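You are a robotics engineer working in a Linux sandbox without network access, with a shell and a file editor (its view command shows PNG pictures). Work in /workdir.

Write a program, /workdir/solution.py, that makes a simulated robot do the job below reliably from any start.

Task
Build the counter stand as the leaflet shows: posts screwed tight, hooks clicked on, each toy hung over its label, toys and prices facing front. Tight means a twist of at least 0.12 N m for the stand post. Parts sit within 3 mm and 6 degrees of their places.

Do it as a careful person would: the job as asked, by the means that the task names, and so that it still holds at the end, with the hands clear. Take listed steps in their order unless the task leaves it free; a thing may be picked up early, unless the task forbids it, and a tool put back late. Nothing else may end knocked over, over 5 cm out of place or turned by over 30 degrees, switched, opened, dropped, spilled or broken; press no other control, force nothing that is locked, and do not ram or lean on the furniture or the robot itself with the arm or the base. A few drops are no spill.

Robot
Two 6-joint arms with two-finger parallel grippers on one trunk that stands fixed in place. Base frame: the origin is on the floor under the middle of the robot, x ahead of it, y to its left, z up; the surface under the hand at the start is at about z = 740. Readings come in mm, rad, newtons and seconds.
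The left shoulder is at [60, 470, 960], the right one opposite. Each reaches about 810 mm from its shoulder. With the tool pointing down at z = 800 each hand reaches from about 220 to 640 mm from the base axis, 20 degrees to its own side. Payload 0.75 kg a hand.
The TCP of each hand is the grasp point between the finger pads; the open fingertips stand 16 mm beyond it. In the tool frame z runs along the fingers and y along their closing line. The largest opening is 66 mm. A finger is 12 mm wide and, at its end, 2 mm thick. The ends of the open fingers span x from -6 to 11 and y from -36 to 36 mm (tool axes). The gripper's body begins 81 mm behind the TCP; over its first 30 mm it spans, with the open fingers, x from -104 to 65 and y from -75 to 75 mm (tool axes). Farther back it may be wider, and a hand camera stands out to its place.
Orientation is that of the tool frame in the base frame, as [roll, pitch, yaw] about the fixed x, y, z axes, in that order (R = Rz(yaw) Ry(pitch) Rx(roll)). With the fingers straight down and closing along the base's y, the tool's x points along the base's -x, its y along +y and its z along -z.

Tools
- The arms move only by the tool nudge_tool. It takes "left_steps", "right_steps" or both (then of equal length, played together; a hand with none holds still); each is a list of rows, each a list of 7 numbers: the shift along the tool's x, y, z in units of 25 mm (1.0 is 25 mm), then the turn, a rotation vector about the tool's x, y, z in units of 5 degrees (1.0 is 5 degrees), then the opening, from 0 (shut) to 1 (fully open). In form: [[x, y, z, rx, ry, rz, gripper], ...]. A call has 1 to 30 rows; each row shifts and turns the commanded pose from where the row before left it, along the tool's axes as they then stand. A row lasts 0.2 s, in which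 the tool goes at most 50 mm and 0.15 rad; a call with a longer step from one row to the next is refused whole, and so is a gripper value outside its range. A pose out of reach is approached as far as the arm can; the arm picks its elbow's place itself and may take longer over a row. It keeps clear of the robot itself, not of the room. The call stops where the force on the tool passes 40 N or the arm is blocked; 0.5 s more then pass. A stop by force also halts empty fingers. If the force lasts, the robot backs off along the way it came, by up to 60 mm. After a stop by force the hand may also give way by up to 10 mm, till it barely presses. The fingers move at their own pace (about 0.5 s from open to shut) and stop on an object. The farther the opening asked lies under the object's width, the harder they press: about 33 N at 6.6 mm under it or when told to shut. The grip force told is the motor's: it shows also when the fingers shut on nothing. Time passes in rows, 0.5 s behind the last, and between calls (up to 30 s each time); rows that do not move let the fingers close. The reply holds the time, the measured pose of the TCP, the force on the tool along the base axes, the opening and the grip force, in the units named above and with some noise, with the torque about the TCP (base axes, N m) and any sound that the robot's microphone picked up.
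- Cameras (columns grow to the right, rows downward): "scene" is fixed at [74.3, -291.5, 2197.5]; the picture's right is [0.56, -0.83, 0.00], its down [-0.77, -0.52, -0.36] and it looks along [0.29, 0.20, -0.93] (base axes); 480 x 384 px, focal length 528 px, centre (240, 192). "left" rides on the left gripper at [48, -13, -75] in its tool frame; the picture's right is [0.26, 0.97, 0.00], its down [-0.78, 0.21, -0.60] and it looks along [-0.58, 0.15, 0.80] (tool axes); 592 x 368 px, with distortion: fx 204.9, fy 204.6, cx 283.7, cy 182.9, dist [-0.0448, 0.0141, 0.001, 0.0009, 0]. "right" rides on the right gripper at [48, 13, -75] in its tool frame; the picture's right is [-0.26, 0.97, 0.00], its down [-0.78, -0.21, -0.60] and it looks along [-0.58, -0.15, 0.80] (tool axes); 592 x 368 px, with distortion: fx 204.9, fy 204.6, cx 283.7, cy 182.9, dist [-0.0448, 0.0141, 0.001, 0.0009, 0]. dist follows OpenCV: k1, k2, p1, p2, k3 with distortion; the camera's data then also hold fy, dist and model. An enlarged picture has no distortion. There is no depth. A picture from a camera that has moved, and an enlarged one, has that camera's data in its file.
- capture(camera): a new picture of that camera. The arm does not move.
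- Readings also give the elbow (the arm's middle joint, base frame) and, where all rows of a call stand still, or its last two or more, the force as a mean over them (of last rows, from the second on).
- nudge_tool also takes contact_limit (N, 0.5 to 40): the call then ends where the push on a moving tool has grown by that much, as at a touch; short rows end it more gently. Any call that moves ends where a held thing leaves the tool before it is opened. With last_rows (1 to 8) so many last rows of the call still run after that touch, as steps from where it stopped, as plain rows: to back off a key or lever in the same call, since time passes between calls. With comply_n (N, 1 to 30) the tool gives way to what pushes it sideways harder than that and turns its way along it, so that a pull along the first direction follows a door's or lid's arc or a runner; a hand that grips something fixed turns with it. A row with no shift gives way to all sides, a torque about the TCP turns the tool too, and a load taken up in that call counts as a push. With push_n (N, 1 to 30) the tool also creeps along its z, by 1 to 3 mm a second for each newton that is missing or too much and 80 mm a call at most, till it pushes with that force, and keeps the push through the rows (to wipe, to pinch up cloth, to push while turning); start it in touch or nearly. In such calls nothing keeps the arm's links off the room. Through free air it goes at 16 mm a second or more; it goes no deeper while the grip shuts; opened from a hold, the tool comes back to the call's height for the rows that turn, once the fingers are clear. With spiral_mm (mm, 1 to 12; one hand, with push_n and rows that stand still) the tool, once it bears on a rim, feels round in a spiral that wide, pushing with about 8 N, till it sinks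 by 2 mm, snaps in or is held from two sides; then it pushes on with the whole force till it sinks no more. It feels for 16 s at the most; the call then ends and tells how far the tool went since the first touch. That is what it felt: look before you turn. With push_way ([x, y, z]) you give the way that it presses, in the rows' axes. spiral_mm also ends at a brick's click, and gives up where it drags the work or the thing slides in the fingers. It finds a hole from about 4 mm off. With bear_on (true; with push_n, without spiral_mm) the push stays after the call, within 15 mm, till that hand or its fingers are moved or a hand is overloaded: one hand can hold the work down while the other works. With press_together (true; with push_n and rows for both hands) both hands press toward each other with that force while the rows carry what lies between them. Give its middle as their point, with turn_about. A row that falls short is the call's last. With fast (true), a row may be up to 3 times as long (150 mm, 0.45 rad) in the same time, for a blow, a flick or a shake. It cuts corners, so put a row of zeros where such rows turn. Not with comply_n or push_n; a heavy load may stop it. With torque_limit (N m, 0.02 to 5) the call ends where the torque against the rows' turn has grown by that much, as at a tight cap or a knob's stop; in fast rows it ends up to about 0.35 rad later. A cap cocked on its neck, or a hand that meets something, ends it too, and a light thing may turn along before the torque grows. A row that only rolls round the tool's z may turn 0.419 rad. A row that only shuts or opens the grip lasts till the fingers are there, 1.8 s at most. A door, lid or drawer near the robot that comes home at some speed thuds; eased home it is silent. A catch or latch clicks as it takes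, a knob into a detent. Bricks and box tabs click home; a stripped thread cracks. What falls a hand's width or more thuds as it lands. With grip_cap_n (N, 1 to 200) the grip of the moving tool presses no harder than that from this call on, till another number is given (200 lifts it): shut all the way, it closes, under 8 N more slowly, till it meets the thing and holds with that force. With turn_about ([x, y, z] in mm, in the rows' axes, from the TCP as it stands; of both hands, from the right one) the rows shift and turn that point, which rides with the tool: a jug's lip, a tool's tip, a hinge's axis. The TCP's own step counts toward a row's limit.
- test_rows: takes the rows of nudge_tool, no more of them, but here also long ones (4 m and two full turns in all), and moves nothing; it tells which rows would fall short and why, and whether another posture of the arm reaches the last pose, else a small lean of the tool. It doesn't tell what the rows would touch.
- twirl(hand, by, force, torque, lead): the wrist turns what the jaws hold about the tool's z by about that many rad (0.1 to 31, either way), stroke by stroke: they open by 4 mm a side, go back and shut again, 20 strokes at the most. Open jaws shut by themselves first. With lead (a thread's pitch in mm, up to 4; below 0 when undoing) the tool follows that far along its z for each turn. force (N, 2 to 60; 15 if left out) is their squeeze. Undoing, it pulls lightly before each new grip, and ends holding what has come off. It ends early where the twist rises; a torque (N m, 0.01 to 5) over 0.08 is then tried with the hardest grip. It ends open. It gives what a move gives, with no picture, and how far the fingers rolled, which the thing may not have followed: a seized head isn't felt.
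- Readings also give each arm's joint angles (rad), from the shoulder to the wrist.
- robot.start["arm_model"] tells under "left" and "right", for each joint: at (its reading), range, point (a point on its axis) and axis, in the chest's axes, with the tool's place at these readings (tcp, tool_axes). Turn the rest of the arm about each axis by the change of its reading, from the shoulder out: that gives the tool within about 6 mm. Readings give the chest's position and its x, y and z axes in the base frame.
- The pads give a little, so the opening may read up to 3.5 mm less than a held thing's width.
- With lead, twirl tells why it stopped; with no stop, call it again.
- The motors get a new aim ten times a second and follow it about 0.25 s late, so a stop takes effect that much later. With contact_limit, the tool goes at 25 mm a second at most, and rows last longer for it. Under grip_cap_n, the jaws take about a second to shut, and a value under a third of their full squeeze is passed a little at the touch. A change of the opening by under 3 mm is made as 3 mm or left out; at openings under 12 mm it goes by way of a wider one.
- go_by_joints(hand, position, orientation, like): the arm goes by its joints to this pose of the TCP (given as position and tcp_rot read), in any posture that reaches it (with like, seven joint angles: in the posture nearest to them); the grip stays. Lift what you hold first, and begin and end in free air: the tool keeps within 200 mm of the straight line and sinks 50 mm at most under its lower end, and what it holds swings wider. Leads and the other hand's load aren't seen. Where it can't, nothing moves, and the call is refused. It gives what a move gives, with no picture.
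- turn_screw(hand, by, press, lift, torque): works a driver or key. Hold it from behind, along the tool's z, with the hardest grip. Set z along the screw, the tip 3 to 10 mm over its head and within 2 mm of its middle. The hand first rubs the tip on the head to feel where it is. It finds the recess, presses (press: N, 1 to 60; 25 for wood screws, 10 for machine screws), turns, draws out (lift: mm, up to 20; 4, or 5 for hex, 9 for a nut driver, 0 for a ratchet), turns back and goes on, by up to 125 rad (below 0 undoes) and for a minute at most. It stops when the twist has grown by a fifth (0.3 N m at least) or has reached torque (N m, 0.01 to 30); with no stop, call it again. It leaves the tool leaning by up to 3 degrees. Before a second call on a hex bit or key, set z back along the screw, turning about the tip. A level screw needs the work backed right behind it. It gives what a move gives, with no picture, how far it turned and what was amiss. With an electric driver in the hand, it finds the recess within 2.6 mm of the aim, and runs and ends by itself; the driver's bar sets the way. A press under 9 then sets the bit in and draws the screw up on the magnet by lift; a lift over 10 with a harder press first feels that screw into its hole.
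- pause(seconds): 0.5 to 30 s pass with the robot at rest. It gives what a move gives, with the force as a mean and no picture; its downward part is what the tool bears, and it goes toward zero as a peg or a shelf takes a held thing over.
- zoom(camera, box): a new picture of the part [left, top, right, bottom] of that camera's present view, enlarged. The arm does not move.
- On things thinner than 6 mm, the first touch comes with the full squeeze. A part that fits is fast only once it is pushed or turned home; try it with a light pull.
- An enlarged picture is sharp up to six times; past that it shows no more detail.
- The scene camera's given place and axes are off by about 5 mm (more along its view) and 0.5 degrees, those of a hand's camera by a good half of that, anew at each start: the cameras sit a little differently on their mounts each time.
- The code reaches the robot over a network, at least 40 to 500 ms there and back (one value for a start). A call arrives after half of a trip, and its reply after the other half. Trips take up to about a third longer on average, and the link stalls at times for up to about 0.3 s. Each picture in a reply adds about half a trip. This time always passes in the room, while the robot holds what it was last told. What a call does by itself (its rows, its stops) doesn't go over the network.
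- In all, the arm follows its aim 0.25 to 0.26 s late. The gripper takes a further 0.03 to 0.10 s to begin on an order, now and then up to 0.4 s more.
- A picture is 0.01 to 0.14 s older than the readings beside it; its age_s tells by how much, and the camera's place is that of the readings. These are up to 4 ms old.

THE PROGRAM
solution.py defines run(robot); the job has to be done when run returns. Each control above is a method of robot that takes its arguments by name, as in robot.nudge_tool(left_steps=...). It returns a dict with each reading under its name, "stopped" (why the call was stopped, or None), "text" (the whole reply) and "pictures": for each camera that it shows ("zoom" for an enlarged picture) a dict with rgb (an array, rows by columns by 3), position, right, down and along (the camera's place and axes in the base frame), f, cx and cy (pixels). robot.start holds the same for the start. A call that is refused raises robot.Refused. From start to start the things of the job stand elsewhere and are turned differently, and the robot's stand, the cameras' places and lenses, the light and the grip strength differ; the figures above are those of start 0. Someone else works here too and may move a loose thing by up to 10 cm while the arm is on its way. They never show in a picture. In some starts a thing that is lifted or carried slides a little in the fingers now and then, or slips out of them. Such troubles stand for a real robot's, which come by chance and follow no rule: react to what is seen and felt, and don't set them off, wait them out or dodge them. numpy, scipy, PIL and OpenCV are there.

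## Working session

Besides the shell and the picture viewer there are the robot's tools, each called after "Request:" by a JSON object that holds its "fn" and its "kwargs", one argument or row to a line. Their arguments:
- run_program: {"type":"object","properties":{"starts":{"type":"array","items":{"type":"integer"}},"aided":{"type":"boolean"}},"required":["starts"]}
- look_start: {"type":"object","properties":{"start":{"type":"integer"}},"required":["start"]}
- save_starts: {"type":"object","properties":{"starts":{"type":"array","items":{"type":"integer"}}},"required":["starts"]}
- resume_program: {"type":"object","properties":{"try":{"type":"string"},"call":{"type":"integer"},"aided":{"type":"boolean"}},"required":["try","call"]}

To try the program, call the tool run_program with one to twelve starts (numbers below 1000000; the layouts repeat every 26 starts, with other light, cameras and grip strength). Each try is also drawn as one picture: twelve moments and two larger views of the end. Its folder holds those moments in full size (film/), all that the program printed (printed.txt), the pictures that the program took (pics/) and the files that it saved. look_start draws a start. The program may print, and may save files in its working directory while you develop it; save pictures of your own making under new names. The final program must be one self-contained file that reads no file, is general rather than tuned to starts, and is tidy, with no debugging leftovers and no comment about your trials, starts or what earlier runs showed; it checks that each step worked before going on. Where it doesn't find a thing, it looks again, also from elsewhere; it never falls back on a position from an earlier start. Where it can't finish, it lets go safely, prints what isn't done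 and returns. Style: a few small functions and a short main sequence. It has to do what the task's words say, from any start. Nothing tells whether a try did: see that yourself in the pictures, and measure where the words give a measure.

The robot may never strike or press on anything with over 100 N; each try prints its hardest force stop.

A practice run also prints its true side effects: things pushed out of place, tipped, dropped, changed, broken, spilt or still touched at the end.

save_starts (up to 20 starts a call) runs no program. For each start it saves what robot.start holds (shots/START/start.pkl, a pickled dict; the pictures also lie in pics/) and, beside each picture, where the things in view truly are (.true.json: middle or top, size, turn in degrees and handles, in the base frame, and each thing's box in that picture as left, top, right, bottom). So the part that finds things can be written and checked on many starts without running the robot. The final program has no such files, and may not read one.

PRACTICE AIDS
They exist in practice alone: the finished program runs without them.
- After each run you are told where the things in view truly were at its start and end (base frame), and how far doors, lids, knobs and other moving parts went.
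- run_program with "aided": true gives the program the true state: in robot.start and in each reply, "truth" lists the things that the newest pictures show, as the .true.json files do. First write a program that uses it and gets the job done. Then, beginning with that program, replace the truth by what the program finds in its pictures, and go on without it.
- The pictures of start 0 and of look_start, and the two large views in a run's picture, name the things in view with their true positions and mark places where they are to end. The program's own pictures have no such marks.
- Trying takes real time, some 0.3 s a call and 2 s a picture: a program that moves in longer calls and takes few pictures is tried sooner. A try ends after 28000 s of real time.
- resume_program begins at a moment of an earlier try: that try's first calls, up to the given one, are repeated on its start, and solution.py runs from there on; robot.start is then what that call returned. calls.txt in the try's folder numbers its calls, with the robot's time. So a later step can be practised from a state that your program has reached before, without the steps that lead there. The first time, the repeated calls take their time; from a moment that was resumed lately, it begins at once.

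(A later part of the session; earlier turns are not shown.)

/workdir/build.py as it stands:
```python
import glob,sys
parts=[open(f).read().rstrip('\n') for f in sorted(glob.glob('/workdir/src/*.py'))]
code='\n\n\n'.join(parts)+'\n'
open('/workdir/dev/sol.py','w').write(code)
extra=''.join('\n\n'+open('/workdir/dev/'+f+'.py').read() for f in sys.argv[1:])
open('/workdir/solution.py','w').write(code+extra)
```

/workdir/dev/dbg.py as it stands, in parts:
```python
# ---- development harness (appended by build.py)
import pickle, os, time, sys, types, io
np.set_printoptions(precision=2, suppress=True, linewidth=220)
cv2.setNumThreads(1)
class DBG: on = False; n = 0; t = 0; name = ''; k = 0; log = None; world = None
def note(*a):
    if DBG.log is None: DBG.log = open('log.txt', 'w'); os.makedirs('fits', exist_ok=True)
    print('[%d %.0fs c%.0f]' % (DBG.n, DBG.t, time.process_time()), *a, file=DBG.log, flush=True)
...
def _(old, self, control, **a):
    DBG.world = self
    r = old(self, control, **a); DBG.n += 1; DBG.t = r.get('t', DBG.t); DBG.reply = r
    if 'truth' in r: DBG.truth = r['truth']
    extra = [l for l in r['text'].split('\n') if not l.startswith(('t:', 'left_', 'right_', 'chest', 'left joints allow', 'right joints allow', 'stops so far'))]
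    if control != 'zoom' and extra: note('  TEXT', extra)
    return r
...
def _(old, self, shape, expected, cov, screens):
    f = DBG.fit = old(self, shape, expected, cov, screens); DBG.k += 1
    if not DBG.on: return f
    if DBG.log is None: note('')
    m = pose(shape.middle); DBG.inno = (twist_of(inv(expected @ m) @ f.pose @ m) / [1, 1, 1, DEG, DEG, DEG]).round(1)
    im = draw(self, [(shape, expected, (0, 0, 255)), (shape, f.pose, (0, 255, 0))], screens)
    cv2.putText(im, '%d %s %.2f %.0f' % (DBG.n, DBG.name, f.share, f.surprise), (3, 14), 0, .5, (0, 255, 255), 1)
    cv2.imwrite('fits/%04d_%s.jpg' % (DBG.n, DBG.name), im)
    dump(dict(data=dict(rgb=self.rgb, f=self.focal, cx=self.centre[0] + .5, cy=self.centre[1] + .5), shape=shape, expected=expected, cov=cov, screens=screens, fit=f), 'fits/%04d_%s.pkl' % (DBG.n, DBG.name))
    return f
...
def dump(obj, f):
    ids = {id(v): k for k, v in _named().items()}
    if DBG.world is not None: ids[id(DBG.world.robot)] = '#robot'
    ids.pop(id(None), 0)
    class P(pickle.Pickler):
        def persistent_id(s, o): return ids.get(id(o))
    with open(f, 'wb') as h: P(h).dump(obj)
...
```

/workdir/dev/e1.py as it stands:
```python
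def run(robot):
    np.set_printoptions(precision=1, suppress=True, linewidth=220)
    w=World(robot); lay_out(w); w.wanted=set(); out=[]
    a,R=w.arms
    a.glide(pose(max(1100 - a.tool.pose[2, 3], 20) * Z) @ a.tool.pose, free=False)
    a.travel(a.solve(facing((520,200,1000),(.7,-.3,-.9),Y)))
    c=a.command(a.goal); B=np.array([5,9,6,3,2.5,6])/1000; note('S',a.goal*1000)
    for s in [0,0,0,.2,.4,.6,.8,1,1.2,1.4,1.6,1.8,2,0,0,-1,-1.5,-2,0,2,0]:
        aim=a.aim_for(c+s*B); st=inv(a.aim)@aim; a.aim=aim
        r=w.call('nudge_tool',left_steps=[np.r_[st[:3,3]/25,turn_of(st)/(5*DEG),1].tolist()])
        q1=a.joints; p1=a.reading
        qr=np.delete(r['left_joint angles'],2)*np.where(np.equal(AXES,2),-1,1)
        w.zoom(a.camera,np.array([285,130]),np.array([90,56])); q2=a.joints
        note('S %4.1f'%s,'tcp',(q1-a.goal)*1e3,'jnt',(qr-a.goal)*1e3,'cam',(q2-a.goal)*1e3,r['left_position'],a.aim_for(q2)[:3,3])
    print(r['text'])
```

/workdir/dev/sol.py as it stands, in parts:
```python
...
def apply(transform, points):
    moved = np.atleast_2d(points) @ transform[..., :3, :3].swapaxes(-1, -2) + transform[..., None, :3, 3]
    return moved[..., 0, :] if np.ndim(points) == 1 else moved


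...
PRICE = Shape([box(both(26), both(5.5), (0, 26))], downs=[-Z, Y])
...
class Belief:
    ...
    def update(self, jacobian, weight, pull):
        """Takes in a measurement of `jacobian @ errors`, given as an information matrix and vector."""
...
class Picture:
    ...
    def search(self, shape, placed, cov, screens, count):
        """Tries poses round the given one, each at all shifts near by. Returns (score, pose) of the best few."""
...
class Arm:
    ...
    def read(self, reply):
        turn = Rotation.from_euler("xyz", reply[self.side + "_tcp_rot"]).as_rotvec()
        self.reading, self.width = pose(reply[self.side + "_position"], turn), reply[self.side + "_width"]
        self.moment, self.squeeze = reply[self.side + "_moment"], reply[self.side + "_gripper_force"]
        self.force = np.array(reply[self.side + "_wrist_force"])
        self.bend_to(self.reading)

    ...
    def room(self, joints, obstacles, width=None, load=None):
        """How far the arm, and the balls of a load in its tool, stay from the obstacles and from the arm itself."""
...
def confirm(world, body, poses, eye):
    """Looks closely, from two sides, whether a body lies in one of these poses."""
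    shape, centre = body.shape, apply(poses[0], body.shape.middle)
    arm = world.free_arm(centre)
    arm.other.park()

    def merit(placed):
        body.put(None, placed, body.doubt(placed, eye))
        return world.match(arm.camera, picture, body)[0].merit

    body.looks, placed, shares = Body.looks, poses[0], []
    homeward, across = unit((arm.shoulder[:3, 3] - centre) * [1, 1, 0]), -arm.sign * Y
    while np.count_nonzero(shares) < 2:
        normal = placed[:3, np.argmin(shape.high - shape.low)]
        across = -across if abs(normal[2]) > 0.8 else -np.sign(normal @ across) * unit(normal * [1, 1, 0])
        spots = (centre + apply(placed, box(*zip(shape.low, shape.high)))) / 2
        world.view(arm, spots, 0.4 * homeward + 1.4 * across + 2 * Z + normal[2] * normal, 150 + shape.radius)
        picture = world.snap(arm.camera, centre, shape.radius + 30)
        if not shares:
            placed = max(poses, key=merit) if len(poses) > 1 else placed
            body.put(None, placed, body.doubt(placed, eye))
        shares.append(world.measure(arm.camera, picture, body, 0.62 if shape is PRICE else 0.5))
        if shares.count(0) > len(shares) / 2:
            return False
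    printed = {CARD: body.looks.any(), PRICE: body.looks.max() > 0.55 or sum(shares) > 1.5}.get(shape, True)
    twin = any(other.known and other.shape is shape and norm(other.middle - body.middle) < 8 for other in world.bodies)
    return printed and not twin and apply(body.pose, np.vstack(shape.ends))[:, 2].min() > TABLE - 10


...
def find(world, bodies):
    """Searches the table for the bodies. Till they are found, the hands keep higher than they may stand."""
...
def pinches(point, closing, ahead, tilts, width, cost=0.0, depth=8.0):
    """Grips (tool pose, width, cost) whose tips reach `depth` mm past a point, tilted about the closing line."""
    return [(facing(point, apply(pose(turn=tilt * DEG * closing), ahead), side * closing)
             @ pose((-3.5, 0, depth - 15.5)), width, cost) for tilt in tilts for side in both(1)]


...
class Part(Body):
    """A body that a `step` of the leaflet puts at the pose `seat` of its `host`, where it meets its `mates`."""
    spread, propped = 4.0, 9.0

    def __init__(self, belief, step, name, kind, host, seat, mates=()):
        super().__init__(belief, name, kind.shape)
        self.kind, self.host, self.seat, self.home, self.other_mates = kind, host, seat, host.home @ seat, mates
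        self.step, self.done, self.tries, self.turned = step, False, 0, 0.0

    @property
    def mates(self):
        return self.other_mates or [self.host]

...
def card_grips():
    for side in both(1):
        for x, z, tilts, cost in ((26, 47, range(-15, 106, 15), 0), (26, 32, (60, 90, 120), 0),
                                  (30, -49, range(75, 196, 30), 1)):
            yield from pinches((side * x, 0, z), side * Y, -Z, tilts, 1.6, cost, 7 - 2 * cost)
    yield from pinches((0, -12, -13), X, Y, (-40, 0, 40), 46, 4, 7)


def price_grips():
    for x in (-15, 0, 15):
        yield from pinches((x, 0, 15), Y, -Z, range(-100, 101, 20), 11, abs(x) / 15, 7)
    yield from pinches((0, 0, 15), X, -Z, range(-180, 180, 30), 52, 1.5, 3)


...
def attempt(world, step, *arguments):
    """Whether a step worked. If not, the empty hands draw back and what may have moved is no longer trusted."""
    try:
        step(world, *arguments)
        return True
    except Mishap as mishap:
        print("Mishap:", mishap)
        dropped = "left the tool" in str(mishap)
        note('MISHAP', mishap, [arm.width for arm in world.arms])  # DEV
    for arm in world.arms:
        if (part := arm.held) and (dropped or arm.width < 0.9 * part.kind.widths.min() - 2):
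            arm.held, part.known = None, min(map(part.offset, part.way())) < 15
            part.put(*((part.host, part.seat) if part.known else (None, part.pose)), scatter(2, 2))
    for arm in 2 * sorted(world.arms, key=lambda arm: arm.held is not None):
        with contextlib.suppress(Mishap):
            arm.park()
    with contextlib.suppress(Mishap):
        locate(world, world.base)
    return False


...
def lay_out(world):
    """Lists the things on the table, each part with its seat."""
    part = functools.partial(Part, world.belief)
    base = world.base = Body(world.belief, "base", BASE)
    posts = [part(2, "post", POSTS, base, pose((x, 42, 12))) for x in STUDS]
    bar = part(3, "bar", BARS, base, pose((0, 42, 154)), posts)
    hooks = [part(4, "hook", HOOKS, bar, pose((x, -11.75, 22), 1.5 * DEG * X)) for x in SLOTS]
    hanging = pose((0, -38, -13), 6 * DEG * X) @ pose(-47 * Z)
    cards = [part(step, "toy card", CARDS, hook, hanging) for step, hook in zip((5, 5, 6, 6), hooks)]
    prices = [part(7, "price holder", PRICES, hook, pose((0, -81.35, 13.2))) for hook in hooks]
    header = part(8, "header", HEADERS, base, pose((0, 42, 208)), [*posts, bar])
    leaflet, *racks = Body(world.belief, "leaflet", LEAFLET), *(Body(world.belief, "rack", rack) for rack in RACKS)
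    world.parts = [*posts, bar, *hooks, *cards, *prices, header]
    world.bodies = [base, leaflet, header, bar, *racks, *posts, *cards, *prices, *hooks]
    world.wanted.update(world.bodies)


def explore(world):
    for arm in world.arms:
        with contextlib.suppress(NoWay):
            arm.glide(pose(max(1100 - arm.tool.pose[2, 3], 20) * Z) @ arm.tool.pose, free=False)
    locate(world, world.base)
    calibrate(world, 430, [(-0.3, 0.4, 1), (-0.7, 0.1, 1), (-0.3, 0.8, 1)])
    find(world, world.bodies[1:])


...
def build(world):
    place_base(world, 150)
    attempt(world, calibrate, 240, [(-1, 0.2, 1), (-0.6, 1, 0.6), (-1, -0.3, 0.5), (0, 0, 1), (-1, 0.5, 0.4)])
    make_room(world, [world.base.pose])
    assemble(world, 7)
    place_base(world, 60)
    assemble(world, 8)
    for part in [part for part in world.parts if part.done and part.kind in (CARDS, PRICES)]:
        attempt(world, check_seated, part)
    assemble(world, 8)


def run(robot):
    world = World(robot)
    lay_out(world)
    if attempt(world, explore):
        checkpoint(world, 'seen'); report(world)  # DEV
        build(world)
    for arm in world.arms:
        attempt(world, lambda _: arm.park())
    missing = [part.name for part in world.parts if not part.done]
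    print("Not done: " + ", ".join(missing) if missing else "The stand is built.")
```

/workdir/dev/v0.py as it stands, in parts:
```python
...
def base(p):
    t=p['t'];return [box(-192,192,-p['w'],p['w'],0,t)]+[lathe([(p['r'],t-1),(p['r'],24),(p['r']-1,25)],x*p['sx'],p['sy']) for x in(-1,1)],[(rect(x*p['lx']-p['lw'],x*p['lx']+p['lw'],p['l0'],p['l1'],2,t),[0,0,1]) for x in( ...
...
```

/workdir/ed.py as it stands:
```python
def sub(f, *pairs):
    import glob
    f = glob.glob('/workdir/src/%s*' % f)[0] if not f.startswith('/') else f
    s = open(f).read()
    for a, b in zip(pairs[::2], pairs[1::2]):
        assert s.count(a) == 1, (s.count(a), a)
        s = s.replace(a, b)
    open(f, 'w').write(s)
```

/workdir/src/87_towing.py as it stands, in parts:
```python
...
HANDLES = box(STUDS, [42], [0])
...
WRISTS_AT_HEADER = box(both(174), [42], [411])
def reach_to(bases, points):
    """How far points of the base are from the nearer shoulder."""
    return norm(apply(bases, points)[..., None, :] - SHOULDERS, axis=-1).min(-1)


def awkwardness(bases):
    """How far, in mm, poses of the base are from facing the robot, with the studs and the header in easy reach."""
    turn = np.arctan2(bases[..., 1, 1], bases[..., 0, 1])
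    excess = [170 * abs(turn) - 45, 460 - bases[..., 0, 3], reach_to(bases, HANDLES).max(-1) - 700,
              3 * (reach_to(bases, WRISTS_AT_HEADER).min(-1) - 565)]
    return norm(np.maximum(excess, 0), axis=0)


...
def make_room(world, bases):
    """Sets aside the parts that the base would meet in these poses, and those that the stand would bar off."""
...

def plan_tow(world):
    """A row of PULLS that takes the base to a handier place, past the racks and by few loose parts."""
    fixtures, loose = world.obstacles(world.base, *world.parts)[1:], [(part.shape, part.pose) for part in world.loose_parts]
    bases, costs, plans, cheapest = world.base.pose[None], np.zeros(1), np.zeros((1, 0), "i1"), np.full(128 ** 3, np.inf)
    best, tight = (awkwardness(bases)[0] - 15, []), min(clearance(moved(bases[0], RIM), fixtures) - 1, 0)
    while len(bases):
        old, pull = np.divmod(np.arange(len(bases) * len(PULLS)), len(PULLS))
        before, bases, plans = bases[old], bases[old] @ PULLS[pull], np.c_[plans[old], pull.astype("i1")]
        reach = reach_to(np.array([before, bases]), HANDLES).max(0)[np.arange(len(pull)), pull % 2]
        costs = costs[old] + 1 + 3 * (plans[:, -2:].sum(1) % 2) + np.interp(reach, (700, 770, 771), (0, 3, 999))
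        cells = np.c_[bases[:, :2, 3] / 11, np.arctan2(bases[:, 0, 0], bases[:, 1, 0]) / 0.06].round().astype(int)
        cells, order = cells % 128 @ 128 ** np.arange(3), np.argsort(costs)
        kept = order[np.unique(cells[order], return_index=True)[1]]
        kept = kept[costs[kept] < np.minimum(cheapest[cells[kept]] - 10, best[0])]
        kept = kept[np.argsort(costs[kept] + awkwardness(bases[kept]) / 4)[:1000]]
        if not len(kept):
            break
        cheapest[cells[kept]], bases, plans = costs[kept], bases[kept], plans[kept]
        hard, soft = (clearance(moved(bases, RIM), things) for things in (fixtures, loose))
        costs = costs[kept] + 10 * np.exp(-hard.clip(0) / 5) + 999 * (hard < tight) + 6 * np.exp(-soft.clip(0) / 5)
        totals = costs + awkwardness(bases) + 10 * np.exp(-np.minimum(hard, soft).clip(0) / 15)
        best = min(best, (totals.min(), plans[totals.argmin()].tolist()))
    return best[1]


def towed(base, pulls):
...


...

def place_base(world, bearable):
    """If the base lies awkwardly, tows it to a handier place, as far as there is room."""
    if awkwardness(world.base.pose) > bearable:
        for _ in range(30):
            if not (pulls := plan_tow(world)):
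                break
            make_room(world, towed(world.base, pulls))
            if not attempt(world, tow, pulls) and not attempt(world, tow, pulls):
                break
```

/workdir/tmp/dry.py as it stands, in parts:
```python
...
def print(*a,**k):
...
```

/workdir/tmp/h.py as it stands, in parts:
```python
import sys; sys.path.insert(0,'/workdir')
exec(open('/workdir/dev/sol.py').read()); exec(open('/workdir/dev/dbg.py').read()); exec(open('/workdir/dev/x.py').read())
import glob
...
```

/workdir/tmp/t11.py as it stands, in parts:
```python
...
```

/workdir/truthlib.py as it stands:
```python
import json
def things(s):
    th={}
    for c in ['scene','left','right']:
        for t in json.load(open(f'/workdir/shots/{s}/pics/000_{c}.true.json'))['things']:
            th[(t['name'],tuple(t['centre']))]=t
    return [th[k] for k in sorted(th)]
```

View /workdir/tmp/m.png

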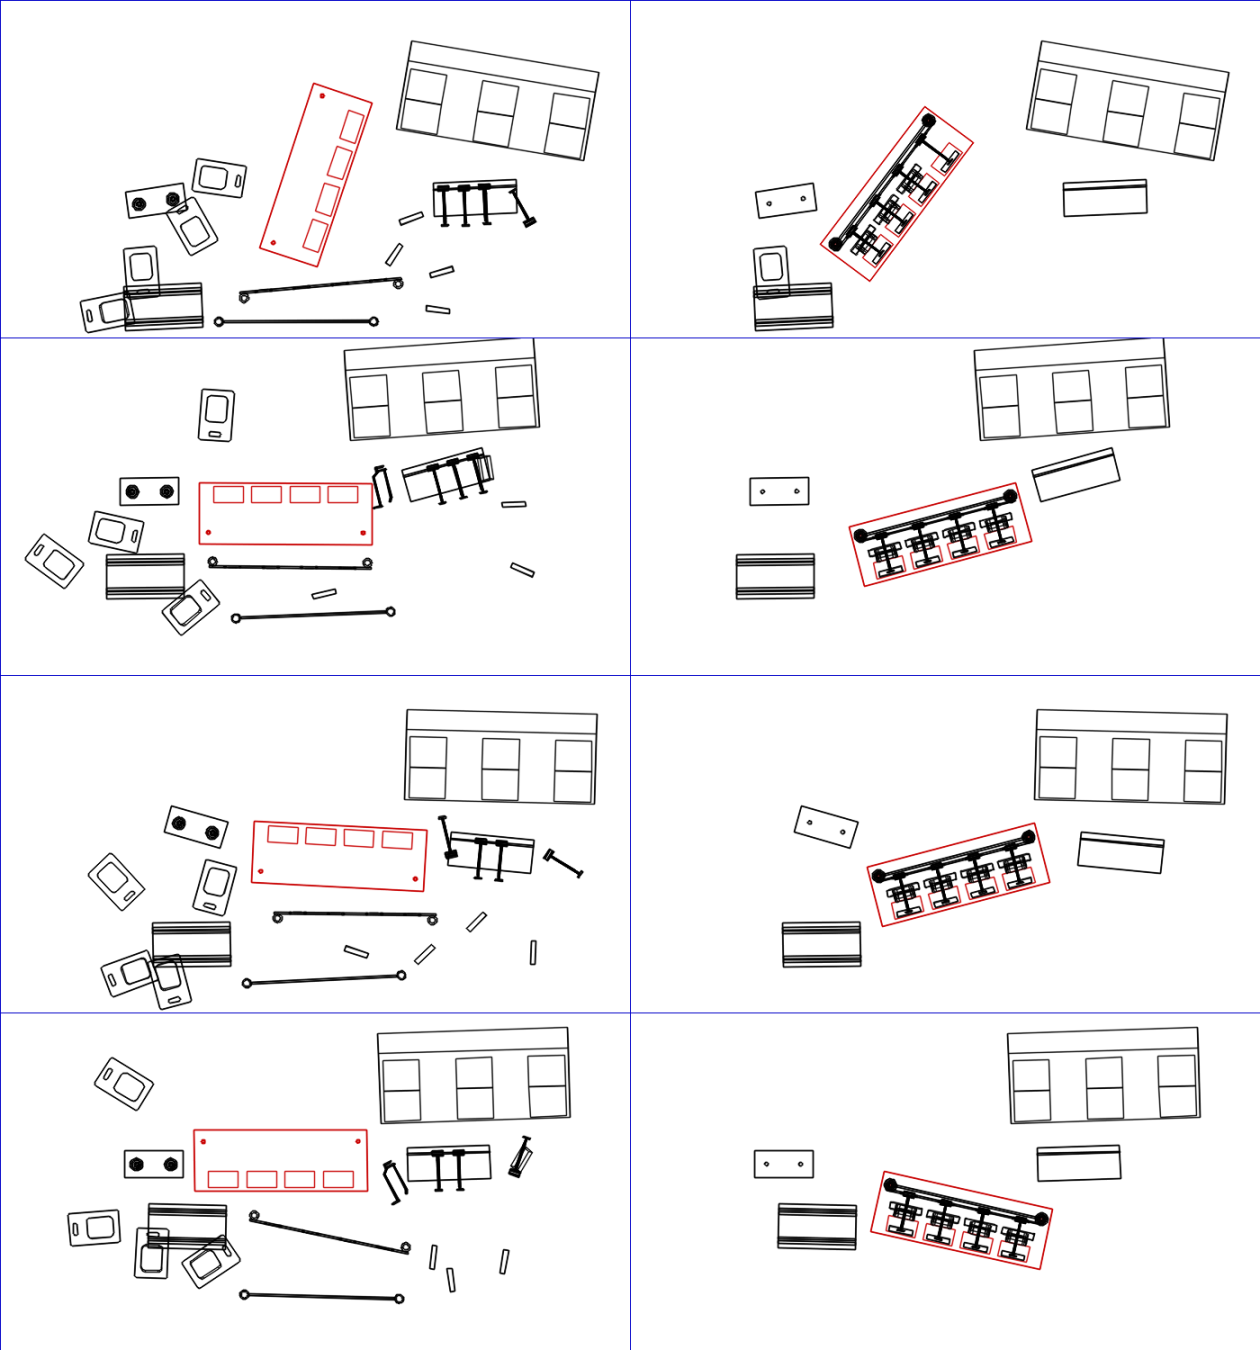

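```bash
cd /workdir && cat > p_.py <<'EOF'
from ed import sub
sub('87','''def awkwardness(bases):
    """How far, in mm, poses of the base are from facing the robot, with the studs and the header in easy reach."""
    turn = np.arctan2(bases[..., 1, 1], bases[..., 0, 1])
    excess = [170 * abs(turn) - 45, 460 - bases[..., 0, 3], reach_to(bases, HANDLES).max(-1) - 700,
              3 * (reach_to(bases, WRISTS_AT_HEADER).min(-1) - 565)]
    return norm(np.maximum(excess, 0), axis=0)
''','''def bad_for_posts(bases):
    """How far, in mm, poses of the base are from facing the robot with both studs in easy reach."""
    turn = np.arctan2(bases[..., 1, 1], bases[..., 0, 1])
    excess = [170 * abs(turn) - 35, 460 - bases[..., 0, 3], reach_to(bases, HANDLES).max(-1) - 700]
    return norm(np.maximum(excess, 0), axis=0)


def bad_for_header(bases):
    return 3 * np.maximum(reach_to(bases, WRISTS_AT_HEADER).min(-1) - 565, 0)


def awkwardness(bases):
    return np.hypot(bad_for_posts(bases), bad_for_header(bases))
''','def plan_tow(world):','def plan_tow(world, barred):',
'past the racks and by few loose parts."""','past the racks and by few loose parts.\n\n    No pull begins near one of the `barred` places.\n    """',
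'''        reach = reach_to(np.array([before, bases]), HANDLES).max(0)[np.arange(len(pull)), pull % 2]
''','''        reach = reach_to(np.array([before, bases]), HANDLES).max(0)
        for place in barred:
            reach[norm(apply(before, HANDLES) - place, axis=2) < 40] = np.inf
        reach = reach[np.arange(len(pull)), pull % 2]
''')
s=open('src/87_towing.py').read()
a=s.index('def place_base')
open('src/87_towing.py','w').write(s[:a]+'''def place_base(world):
    """Tows the base to a handier place, as far as there is room."""
    barred = []
    for _ in range(30):
        if not (pulls := plan_tow(world, barred)):
            return
        make_room(world, towed(world.base, pulls))
        if not any(attempt(world, tow, pulls) for _ in range(2)):
            barred.append(apply(world.base.pose, HANDLES[pulls[0] % 2]))
''')
sub('90','    place_base(world, 150)\n','    if bad_for_posts(world.base.pose) > 45:\n        place_base(world)\n','    place_base(world, 60)\n','    if bad_for_header(world.base.pose) > 60:\n        place_base(world)\n')
sub('70','''        for x, z, tilts, cost in ((26, 47, range(-15, 106, 15), 0), (26, 32, (60, 90, 120), 0),
                                  (30, -49, range(75, 196, 30), 1)):
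            yield from pinches((side * x, 0, z), side * Y, -Z, tilts, 1.6, cost, 7 - 2 * cost)
''','''        for x, z, tilts, cost in ((26, 47, range(-45, 136, 15), 0), (26, 32, range(45, 136, 15), 0),
                                  (30, -49, range(60, 211, 15), 1), (31, -5, (60, 90, 120), 2)):
            yield from pinches((side * x, 0, z), side * Y, -Z, tilts, 1.6, cost, 7 - 2 * cost)
    yield from pinches((0, 0, -50), Y, Z, (-30, 0, 30), 1.6, 2, 4)
''','''    for x in (-15, 0, 15):
        yield from pinches((x, 0, 15), Y, -Z, range(-100, 101, 20), 11, abs(x) / 15, 7)
    yield from pinches((0, 0, 15), X, -Z, range(-180, 180, 30), 52, 1.5, 3)
''','''    for x in (-15, 0, 15):
        yield from pinches((x, 0, 17), Y, -Z, range(-100, 101, 10), 11, abs(x) / 15, 7)
    yield from pinches((0, 0, 17), X, -Z, [*range(-60, 61, 10), *range(90, 271, 30)], 52, 1.5, 3)
''')
EOF
python p_.py; python build.py dbg x; python tmp/t11.py | tail -n +2; ./dry 12 5 10 8 16
```

```text
17.pkl price holder [ 639. -317.  763.] z [-0.22  0.81  0.54] x [-0.98 -0.16 -0.16] 8.8 8 {'HOOK_RACK': 3.1, 'PRICE': 6.7}
/2.pkl bar [651. -60. 765.] z [0.01 0.   1.  ] x [-0.01  1.   -0.  ] 11.7 19 {}
24.pkl price holder [ 567. -163.  748.] z [-0.03 -0.13  0.99] x [-1.   -0.08 -0.04] inf 0 {'HOOK_RACK': 2.7}
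/4.pkl price holder [ 532. -379.  741.] z [-0.2   0.67  0.72] x [-0.97 -0.25 -0.04] inf 0 {'TABLE_TOP': 1.1}
      4   M no hand gets at the base
12 [541.  59.] -18 -> [519.  72.] -84 1130 calls 140s  A:toy TTTTTTTTTTTTTTTTTTT pos35s13 pos20s9 baH hoH hoH ho ho to toHH to toH pr pr pr pr heH NOT DONE []
5 [529.  48.] -90 -> [510.  49.] -83 965 calls 41s  pos30s12 poHs24s9 baH hoH ho hoH ho to toHH toH toH prH prH pr prT he NOT DONE []
10 [516.  30.] -86 -> [505.  35.] -82 937 calls 42s  A:pric pos32s14 poHs24s10 baH hoH ho ho ho to toHH toH toH prH pr pr prT he NOT DONE []
8 [555.  34.] -96 -> [506.  40.] -79 953 calls 38s  pos22s10 poHs24s8 baH hoH hoH ho ho to toHH toH toH prH pr pr prT he NOT DONE []
16 [567.  49.] -94 -> [522.  63.] -78 982 calls 41s  pos23s9 poHs20s8 baH hoH hoH ho ho to toHH toH toH prH prH pr prT he NOT DONE []
```

```bash
cd /workdir && cat > tmp/t12.py <<'EOF'
import re,glob,sys,numpy as np
sys.path.insert(0,'/workdir')
from truthlib import things
for d in sorted(sum([glob.glob('/workdir/runs/%s'%g) for g in sys.argv[1:]],[])):
    s=int(re.search(r'start(\d+)',d)[1])%26; T=[t for t in things(s) if 'price' in t['name']]; cur=[]; ok=0
    for l in open(d+'/log.txt'):
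        if 'CHECKPOINT seen' in l: break
        if m:=re.search(r'\[(\d+).*fit ._price_holder (\w+) share ([\d.]+) sur ([\d.]+)',l): cur.append('%s:%s/%d%s'%(m[1],m[3],float(m[4]),'' if m[2]=='ok' else '!'))
        if m:=re.search(r'PRINT price holder (\d) \[(.*)\]',l): cur.append('P'+m[2])
        if m:=re.search(r'CONFIRM price holder (\w+) \[(.*)\]',l):
            p=np.array(m[2].split(),float); t=min(T,key=lambda t:np.linalg.norm(p-t['centre'])); e=np.linalg.norm(p-t['centre'])
            if m[1]=='True' and e<20 and t['tilt']==0 and len(cur)==4 and min(float(c.split(':')[1][:4]) for c in cur if ':' in c)>.75: ok+=1
            else: print(d[14:],m[1],'dist',int(e),'tilt',t['tilt'],p.round(),*cur)
            cur=[]
EOF
python tmp/t12.py '033_*' '037_*'; python -c "
from truthlib import things
print([(s,t['tilt'],t['centre'][2]) for s in range(26) for t in things(s) if 'price' in t['name'] and (t['tilt'] or t['centre'][2]!=753)], [sum('price' in t['name'] for t in things(s)) for s in range(26)])
print([(s,t['tilt'],t['centre'][2]) for s in range(26) for t in things(s) if 'card' in t['name'] and (abs(t['tilt']-90)>12 or t['centre'][2]>764)])"
```

```text
033_start0 False dist 1 tilt 0 [ 416. -281.  753.] 126:0.73/17 128:0.56/8! 130:0.80/30!
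033_start0 True dist 221 tilt 0 [ 605. -398.  759.] 136:0.80/3 138:0.42/23! 140:0.82/2
033_start17 False dist 16 tilt 0 [396. -77. 743.] 117:0.57/19!
033_start17 False dist 9 tilt 0 [ 562. -383.  752.] 123:0.52/0!
033_start17 True dist 108 tilt 0 [ 638. -318.  762.] P0.35 131:0.85/9 133:0.30/11! P0.35 135:0.84/2
033_start17 False dist 6 tilt 0 [382. -69. 756.] 153:0.67/23 155:0.08/0! 157:0.30/1!
033_start5 False dist 3 tilt 0 [ 275. -100.  750.] 124:0.88/40!
033_start5 False dist 130 tilt 0 [ 553. -441.  747.] 134:0.84/11 136:0.23/0! 138:0.60/5!
033_start5 True dist 140 tilt 0 [ 555. -453.  759.] 140:0.81/9 142:0.30/3! 144:0.84/1
037_start13 False dist 19 tilt 0 [ 292. -492.  736.] 129:0.94/9 131:0.26/1! 133:0.67/8
037_start13 True dist 105 tilt 0 [ 551. -468.  748.] 135:0.88/14 137:0.42/2! 139:0.89/11
037_start16 False dist 41 tilt 0 [ 325. -375.  724.] 123:0.84/27 125:0.08/0! 127:0.85/14
037_start16 False dist 3 tilt 0 [ 620. -438.  751.] 129:0.72/8 131:0.23/6! 133:0.58/1!
037_start21 False dist 14 tilt 0 [ 637. -217.  746.] 125:0.93/16 127:0.10/0! 129:0.71/14
037_start21 False dist 130 tilt 0 [ 573. -400.  778.] P0.35 131:0.73/18 133:0.35/4! P0.35 135:0.71/3
037_start21 True dist 11 tilt 0 [ 640. -222.  752.] 153:0.84/3 P0.35 155:0.83/0
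037_start23 False dist 58 tilt 0 [ 442. -192.  715.] 118:0.90/27 120:0.01/0! 123:0.87/3
037_start23 True dist 95 tilt 0 [ 599. -432.  761.] 133:0.89/7 135:0.26/0! 137:0.68/4
037_start24 False dist 6 tilt 0 [ 412. -275.  752.] 115:0.60/1!
037_start24 False dist 170 tilt 0 [ 564. -211.  751.] P0.35 131:0.77/5 133:0.30/0! P0.35 135:0.63/5
037_start24 True dist 176 tilt 0 [ 566. -162.  749.] 137:0.83/4 139:0.90/13
037_start9 True dist 4 tilt 0 [ 479. -442.  754.] P0.35 107:0.85/0 109:0.52/4! 111:0.88/1
037_start9 False dist 17 tilt 0 [ 318. -419.  739.] 113:0.98/1 115:0.28/14! 117:0.41/8!
037_start9 False dist 17 tilt 0 [ 395. -323.  742.] 119:0.50/0!
037_start9 False dist 17 tilt 0 [ 395. -323.  742.]
037_start9 False dist 70 tilt 0 [ 426. -306.  702.] 154:0.82/24 156:0.02/0! 158:0.86/12
037_start9 True dist 7 tilt 0 [ 659. -329.  750.] P0.35 160:0.65/0 P0.91 162:0.90/11
037_start9 False dist 657 tilt 0 [296. 323. 744.] 165:0.62/8 167:0.13/0! 169:0.31/3!
037_start9 False dist 642 tilt 0 [278. 305. 748.] 171:0.35/0!
037_start9 False dist 641 tilt 0 [306. 308. 750.] 186:0.55/9!
037_start9 False dist 620 tilt 0 [287. 284. 757.] 188:0.74/7 P0.4 190:0.66/7
037_start9 False dist 926 tilt 0 [356. 597. 747.] 204:0.50/0!
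037_start9 False dist 721 tilt 0 [547. 385. 754.] 206:0.73/9 208:0.20/1! 210:0.67/0
037_start9 False dist 901 tilt 0 [337. 571. 751.] 212:0.28/0!
037_start9 False dist 720 tilt 0 [557. 385. 750.] 214:0.53/3!
037_start9 False dist 70 tilt 0 [ 429. -315.  701.] 222:0.83/18 224:0.04/0! 226:0.60/40!
037_start9 False dist 70 tilt 0 [ 425. -306.  701.] 228:0.76/19 230:0.03/0! 232:0.86/7
037_start9 False dist 53 tilt 0 [ 600. -334.  765.] 260:0.80/7 262:0.21/0! 264:0.38/1!
[] [4, 4, 4, 4, 4, 4, 4, 4, 4, 4, 4, 4, 4, 4, 4, 4, 4, 4, 4, 4, 4, 4, 4, 4, 4, 4]
[(8, 10, 800.0), (9, 118, 758.0), (13, 90, 771.0), (13, 77, 761.0), (14, 90, 766.0), (22, 70, 770.0)]
```

```bash
cd /workdir && cat > p_.py <<'EOF'
from ed import sub
sub('70','''    spread, propped = 4.0, 9.0

''','''
''','''        self.step, self.done''','''        self.spread, self.propped = 4.0, 0.7 if kind.shape is PRICE else 9.0
        self.step, self.done''')
sub('65','PRICE: body.looks.max() > 0.55 or sum(shares) > 1.5}','PRICE: body.looks.max() > 0.55 or abs(normal[2]) * sum(shares) > 1.7}',
'0.62 if shape is PRICE else 0.5','0.55 if shape is PRICE else 0.5')
sub('90','''    world.wanted.update(world.bodies)


def explore(world):
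''','''

def explore(world):
    world.wanted.update(world.bodies)
''','''    find(world, world.bodies[1:])
''','''    find(world, [body for body in world.bodies if not body.known])
''','if attempt(world, explore):','if any(attempt(world, explore) for _ in range(3)):')
sub('80','''    except Mishap as mishap:
        print("Mishap:", mishap)
''','''    except (Mishap, ValueError, IndexError, cv2.error) as mishap:
        print("Mishap:", mishap)
        if not isinstance(mishap, Mishap): note('CRASH', traceback.format_exc())  # DEV
''')
sub('/workdir/dev/dbg.py','import pickle,','import traceback, pickle,',"    if control != 'zoom' and extra:","    if DBG.n > DBG.limit: raise Enough\n    if control != 'zoom' and extra:",
"class DBG: on","class Enough(BaseException): pass\nclass DBG: limit = 99999; on",
"    dump(dict(data=","    if f.share < 0.6 or f.surprise > 20 or DBG.n < 260: dump(dict(data=")
open('/workdir/dev/e1.py','w').write('''_run=run
def run(robot):
    DBG.limit=1900
    try: _run(robot)
    except Enough: print('ENOUGH',[p.name for p in DBG.world.parts if not p.done])
''')
EOF
python p_.py; python build.py dbg x e1; ./dry 7; df -h /workdir | tail -1; du -sh runs; du -sh runs/033_start0/*/
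```

```text
7 [477.  59.] -90 -> [477.  59.] -90 913 calls 26s  pos23s15 pos28s13 baH hoH ho ho ho to toHH toH toH prH pr pr pr he NOT DONE []
/dev/vda        252G  7.8G   74G  10% /
6.1G	runs
2.5M	runs/033_start0/film/
684M	runs/033_start0/fits/
286M	runs/033_start0/pics/
```

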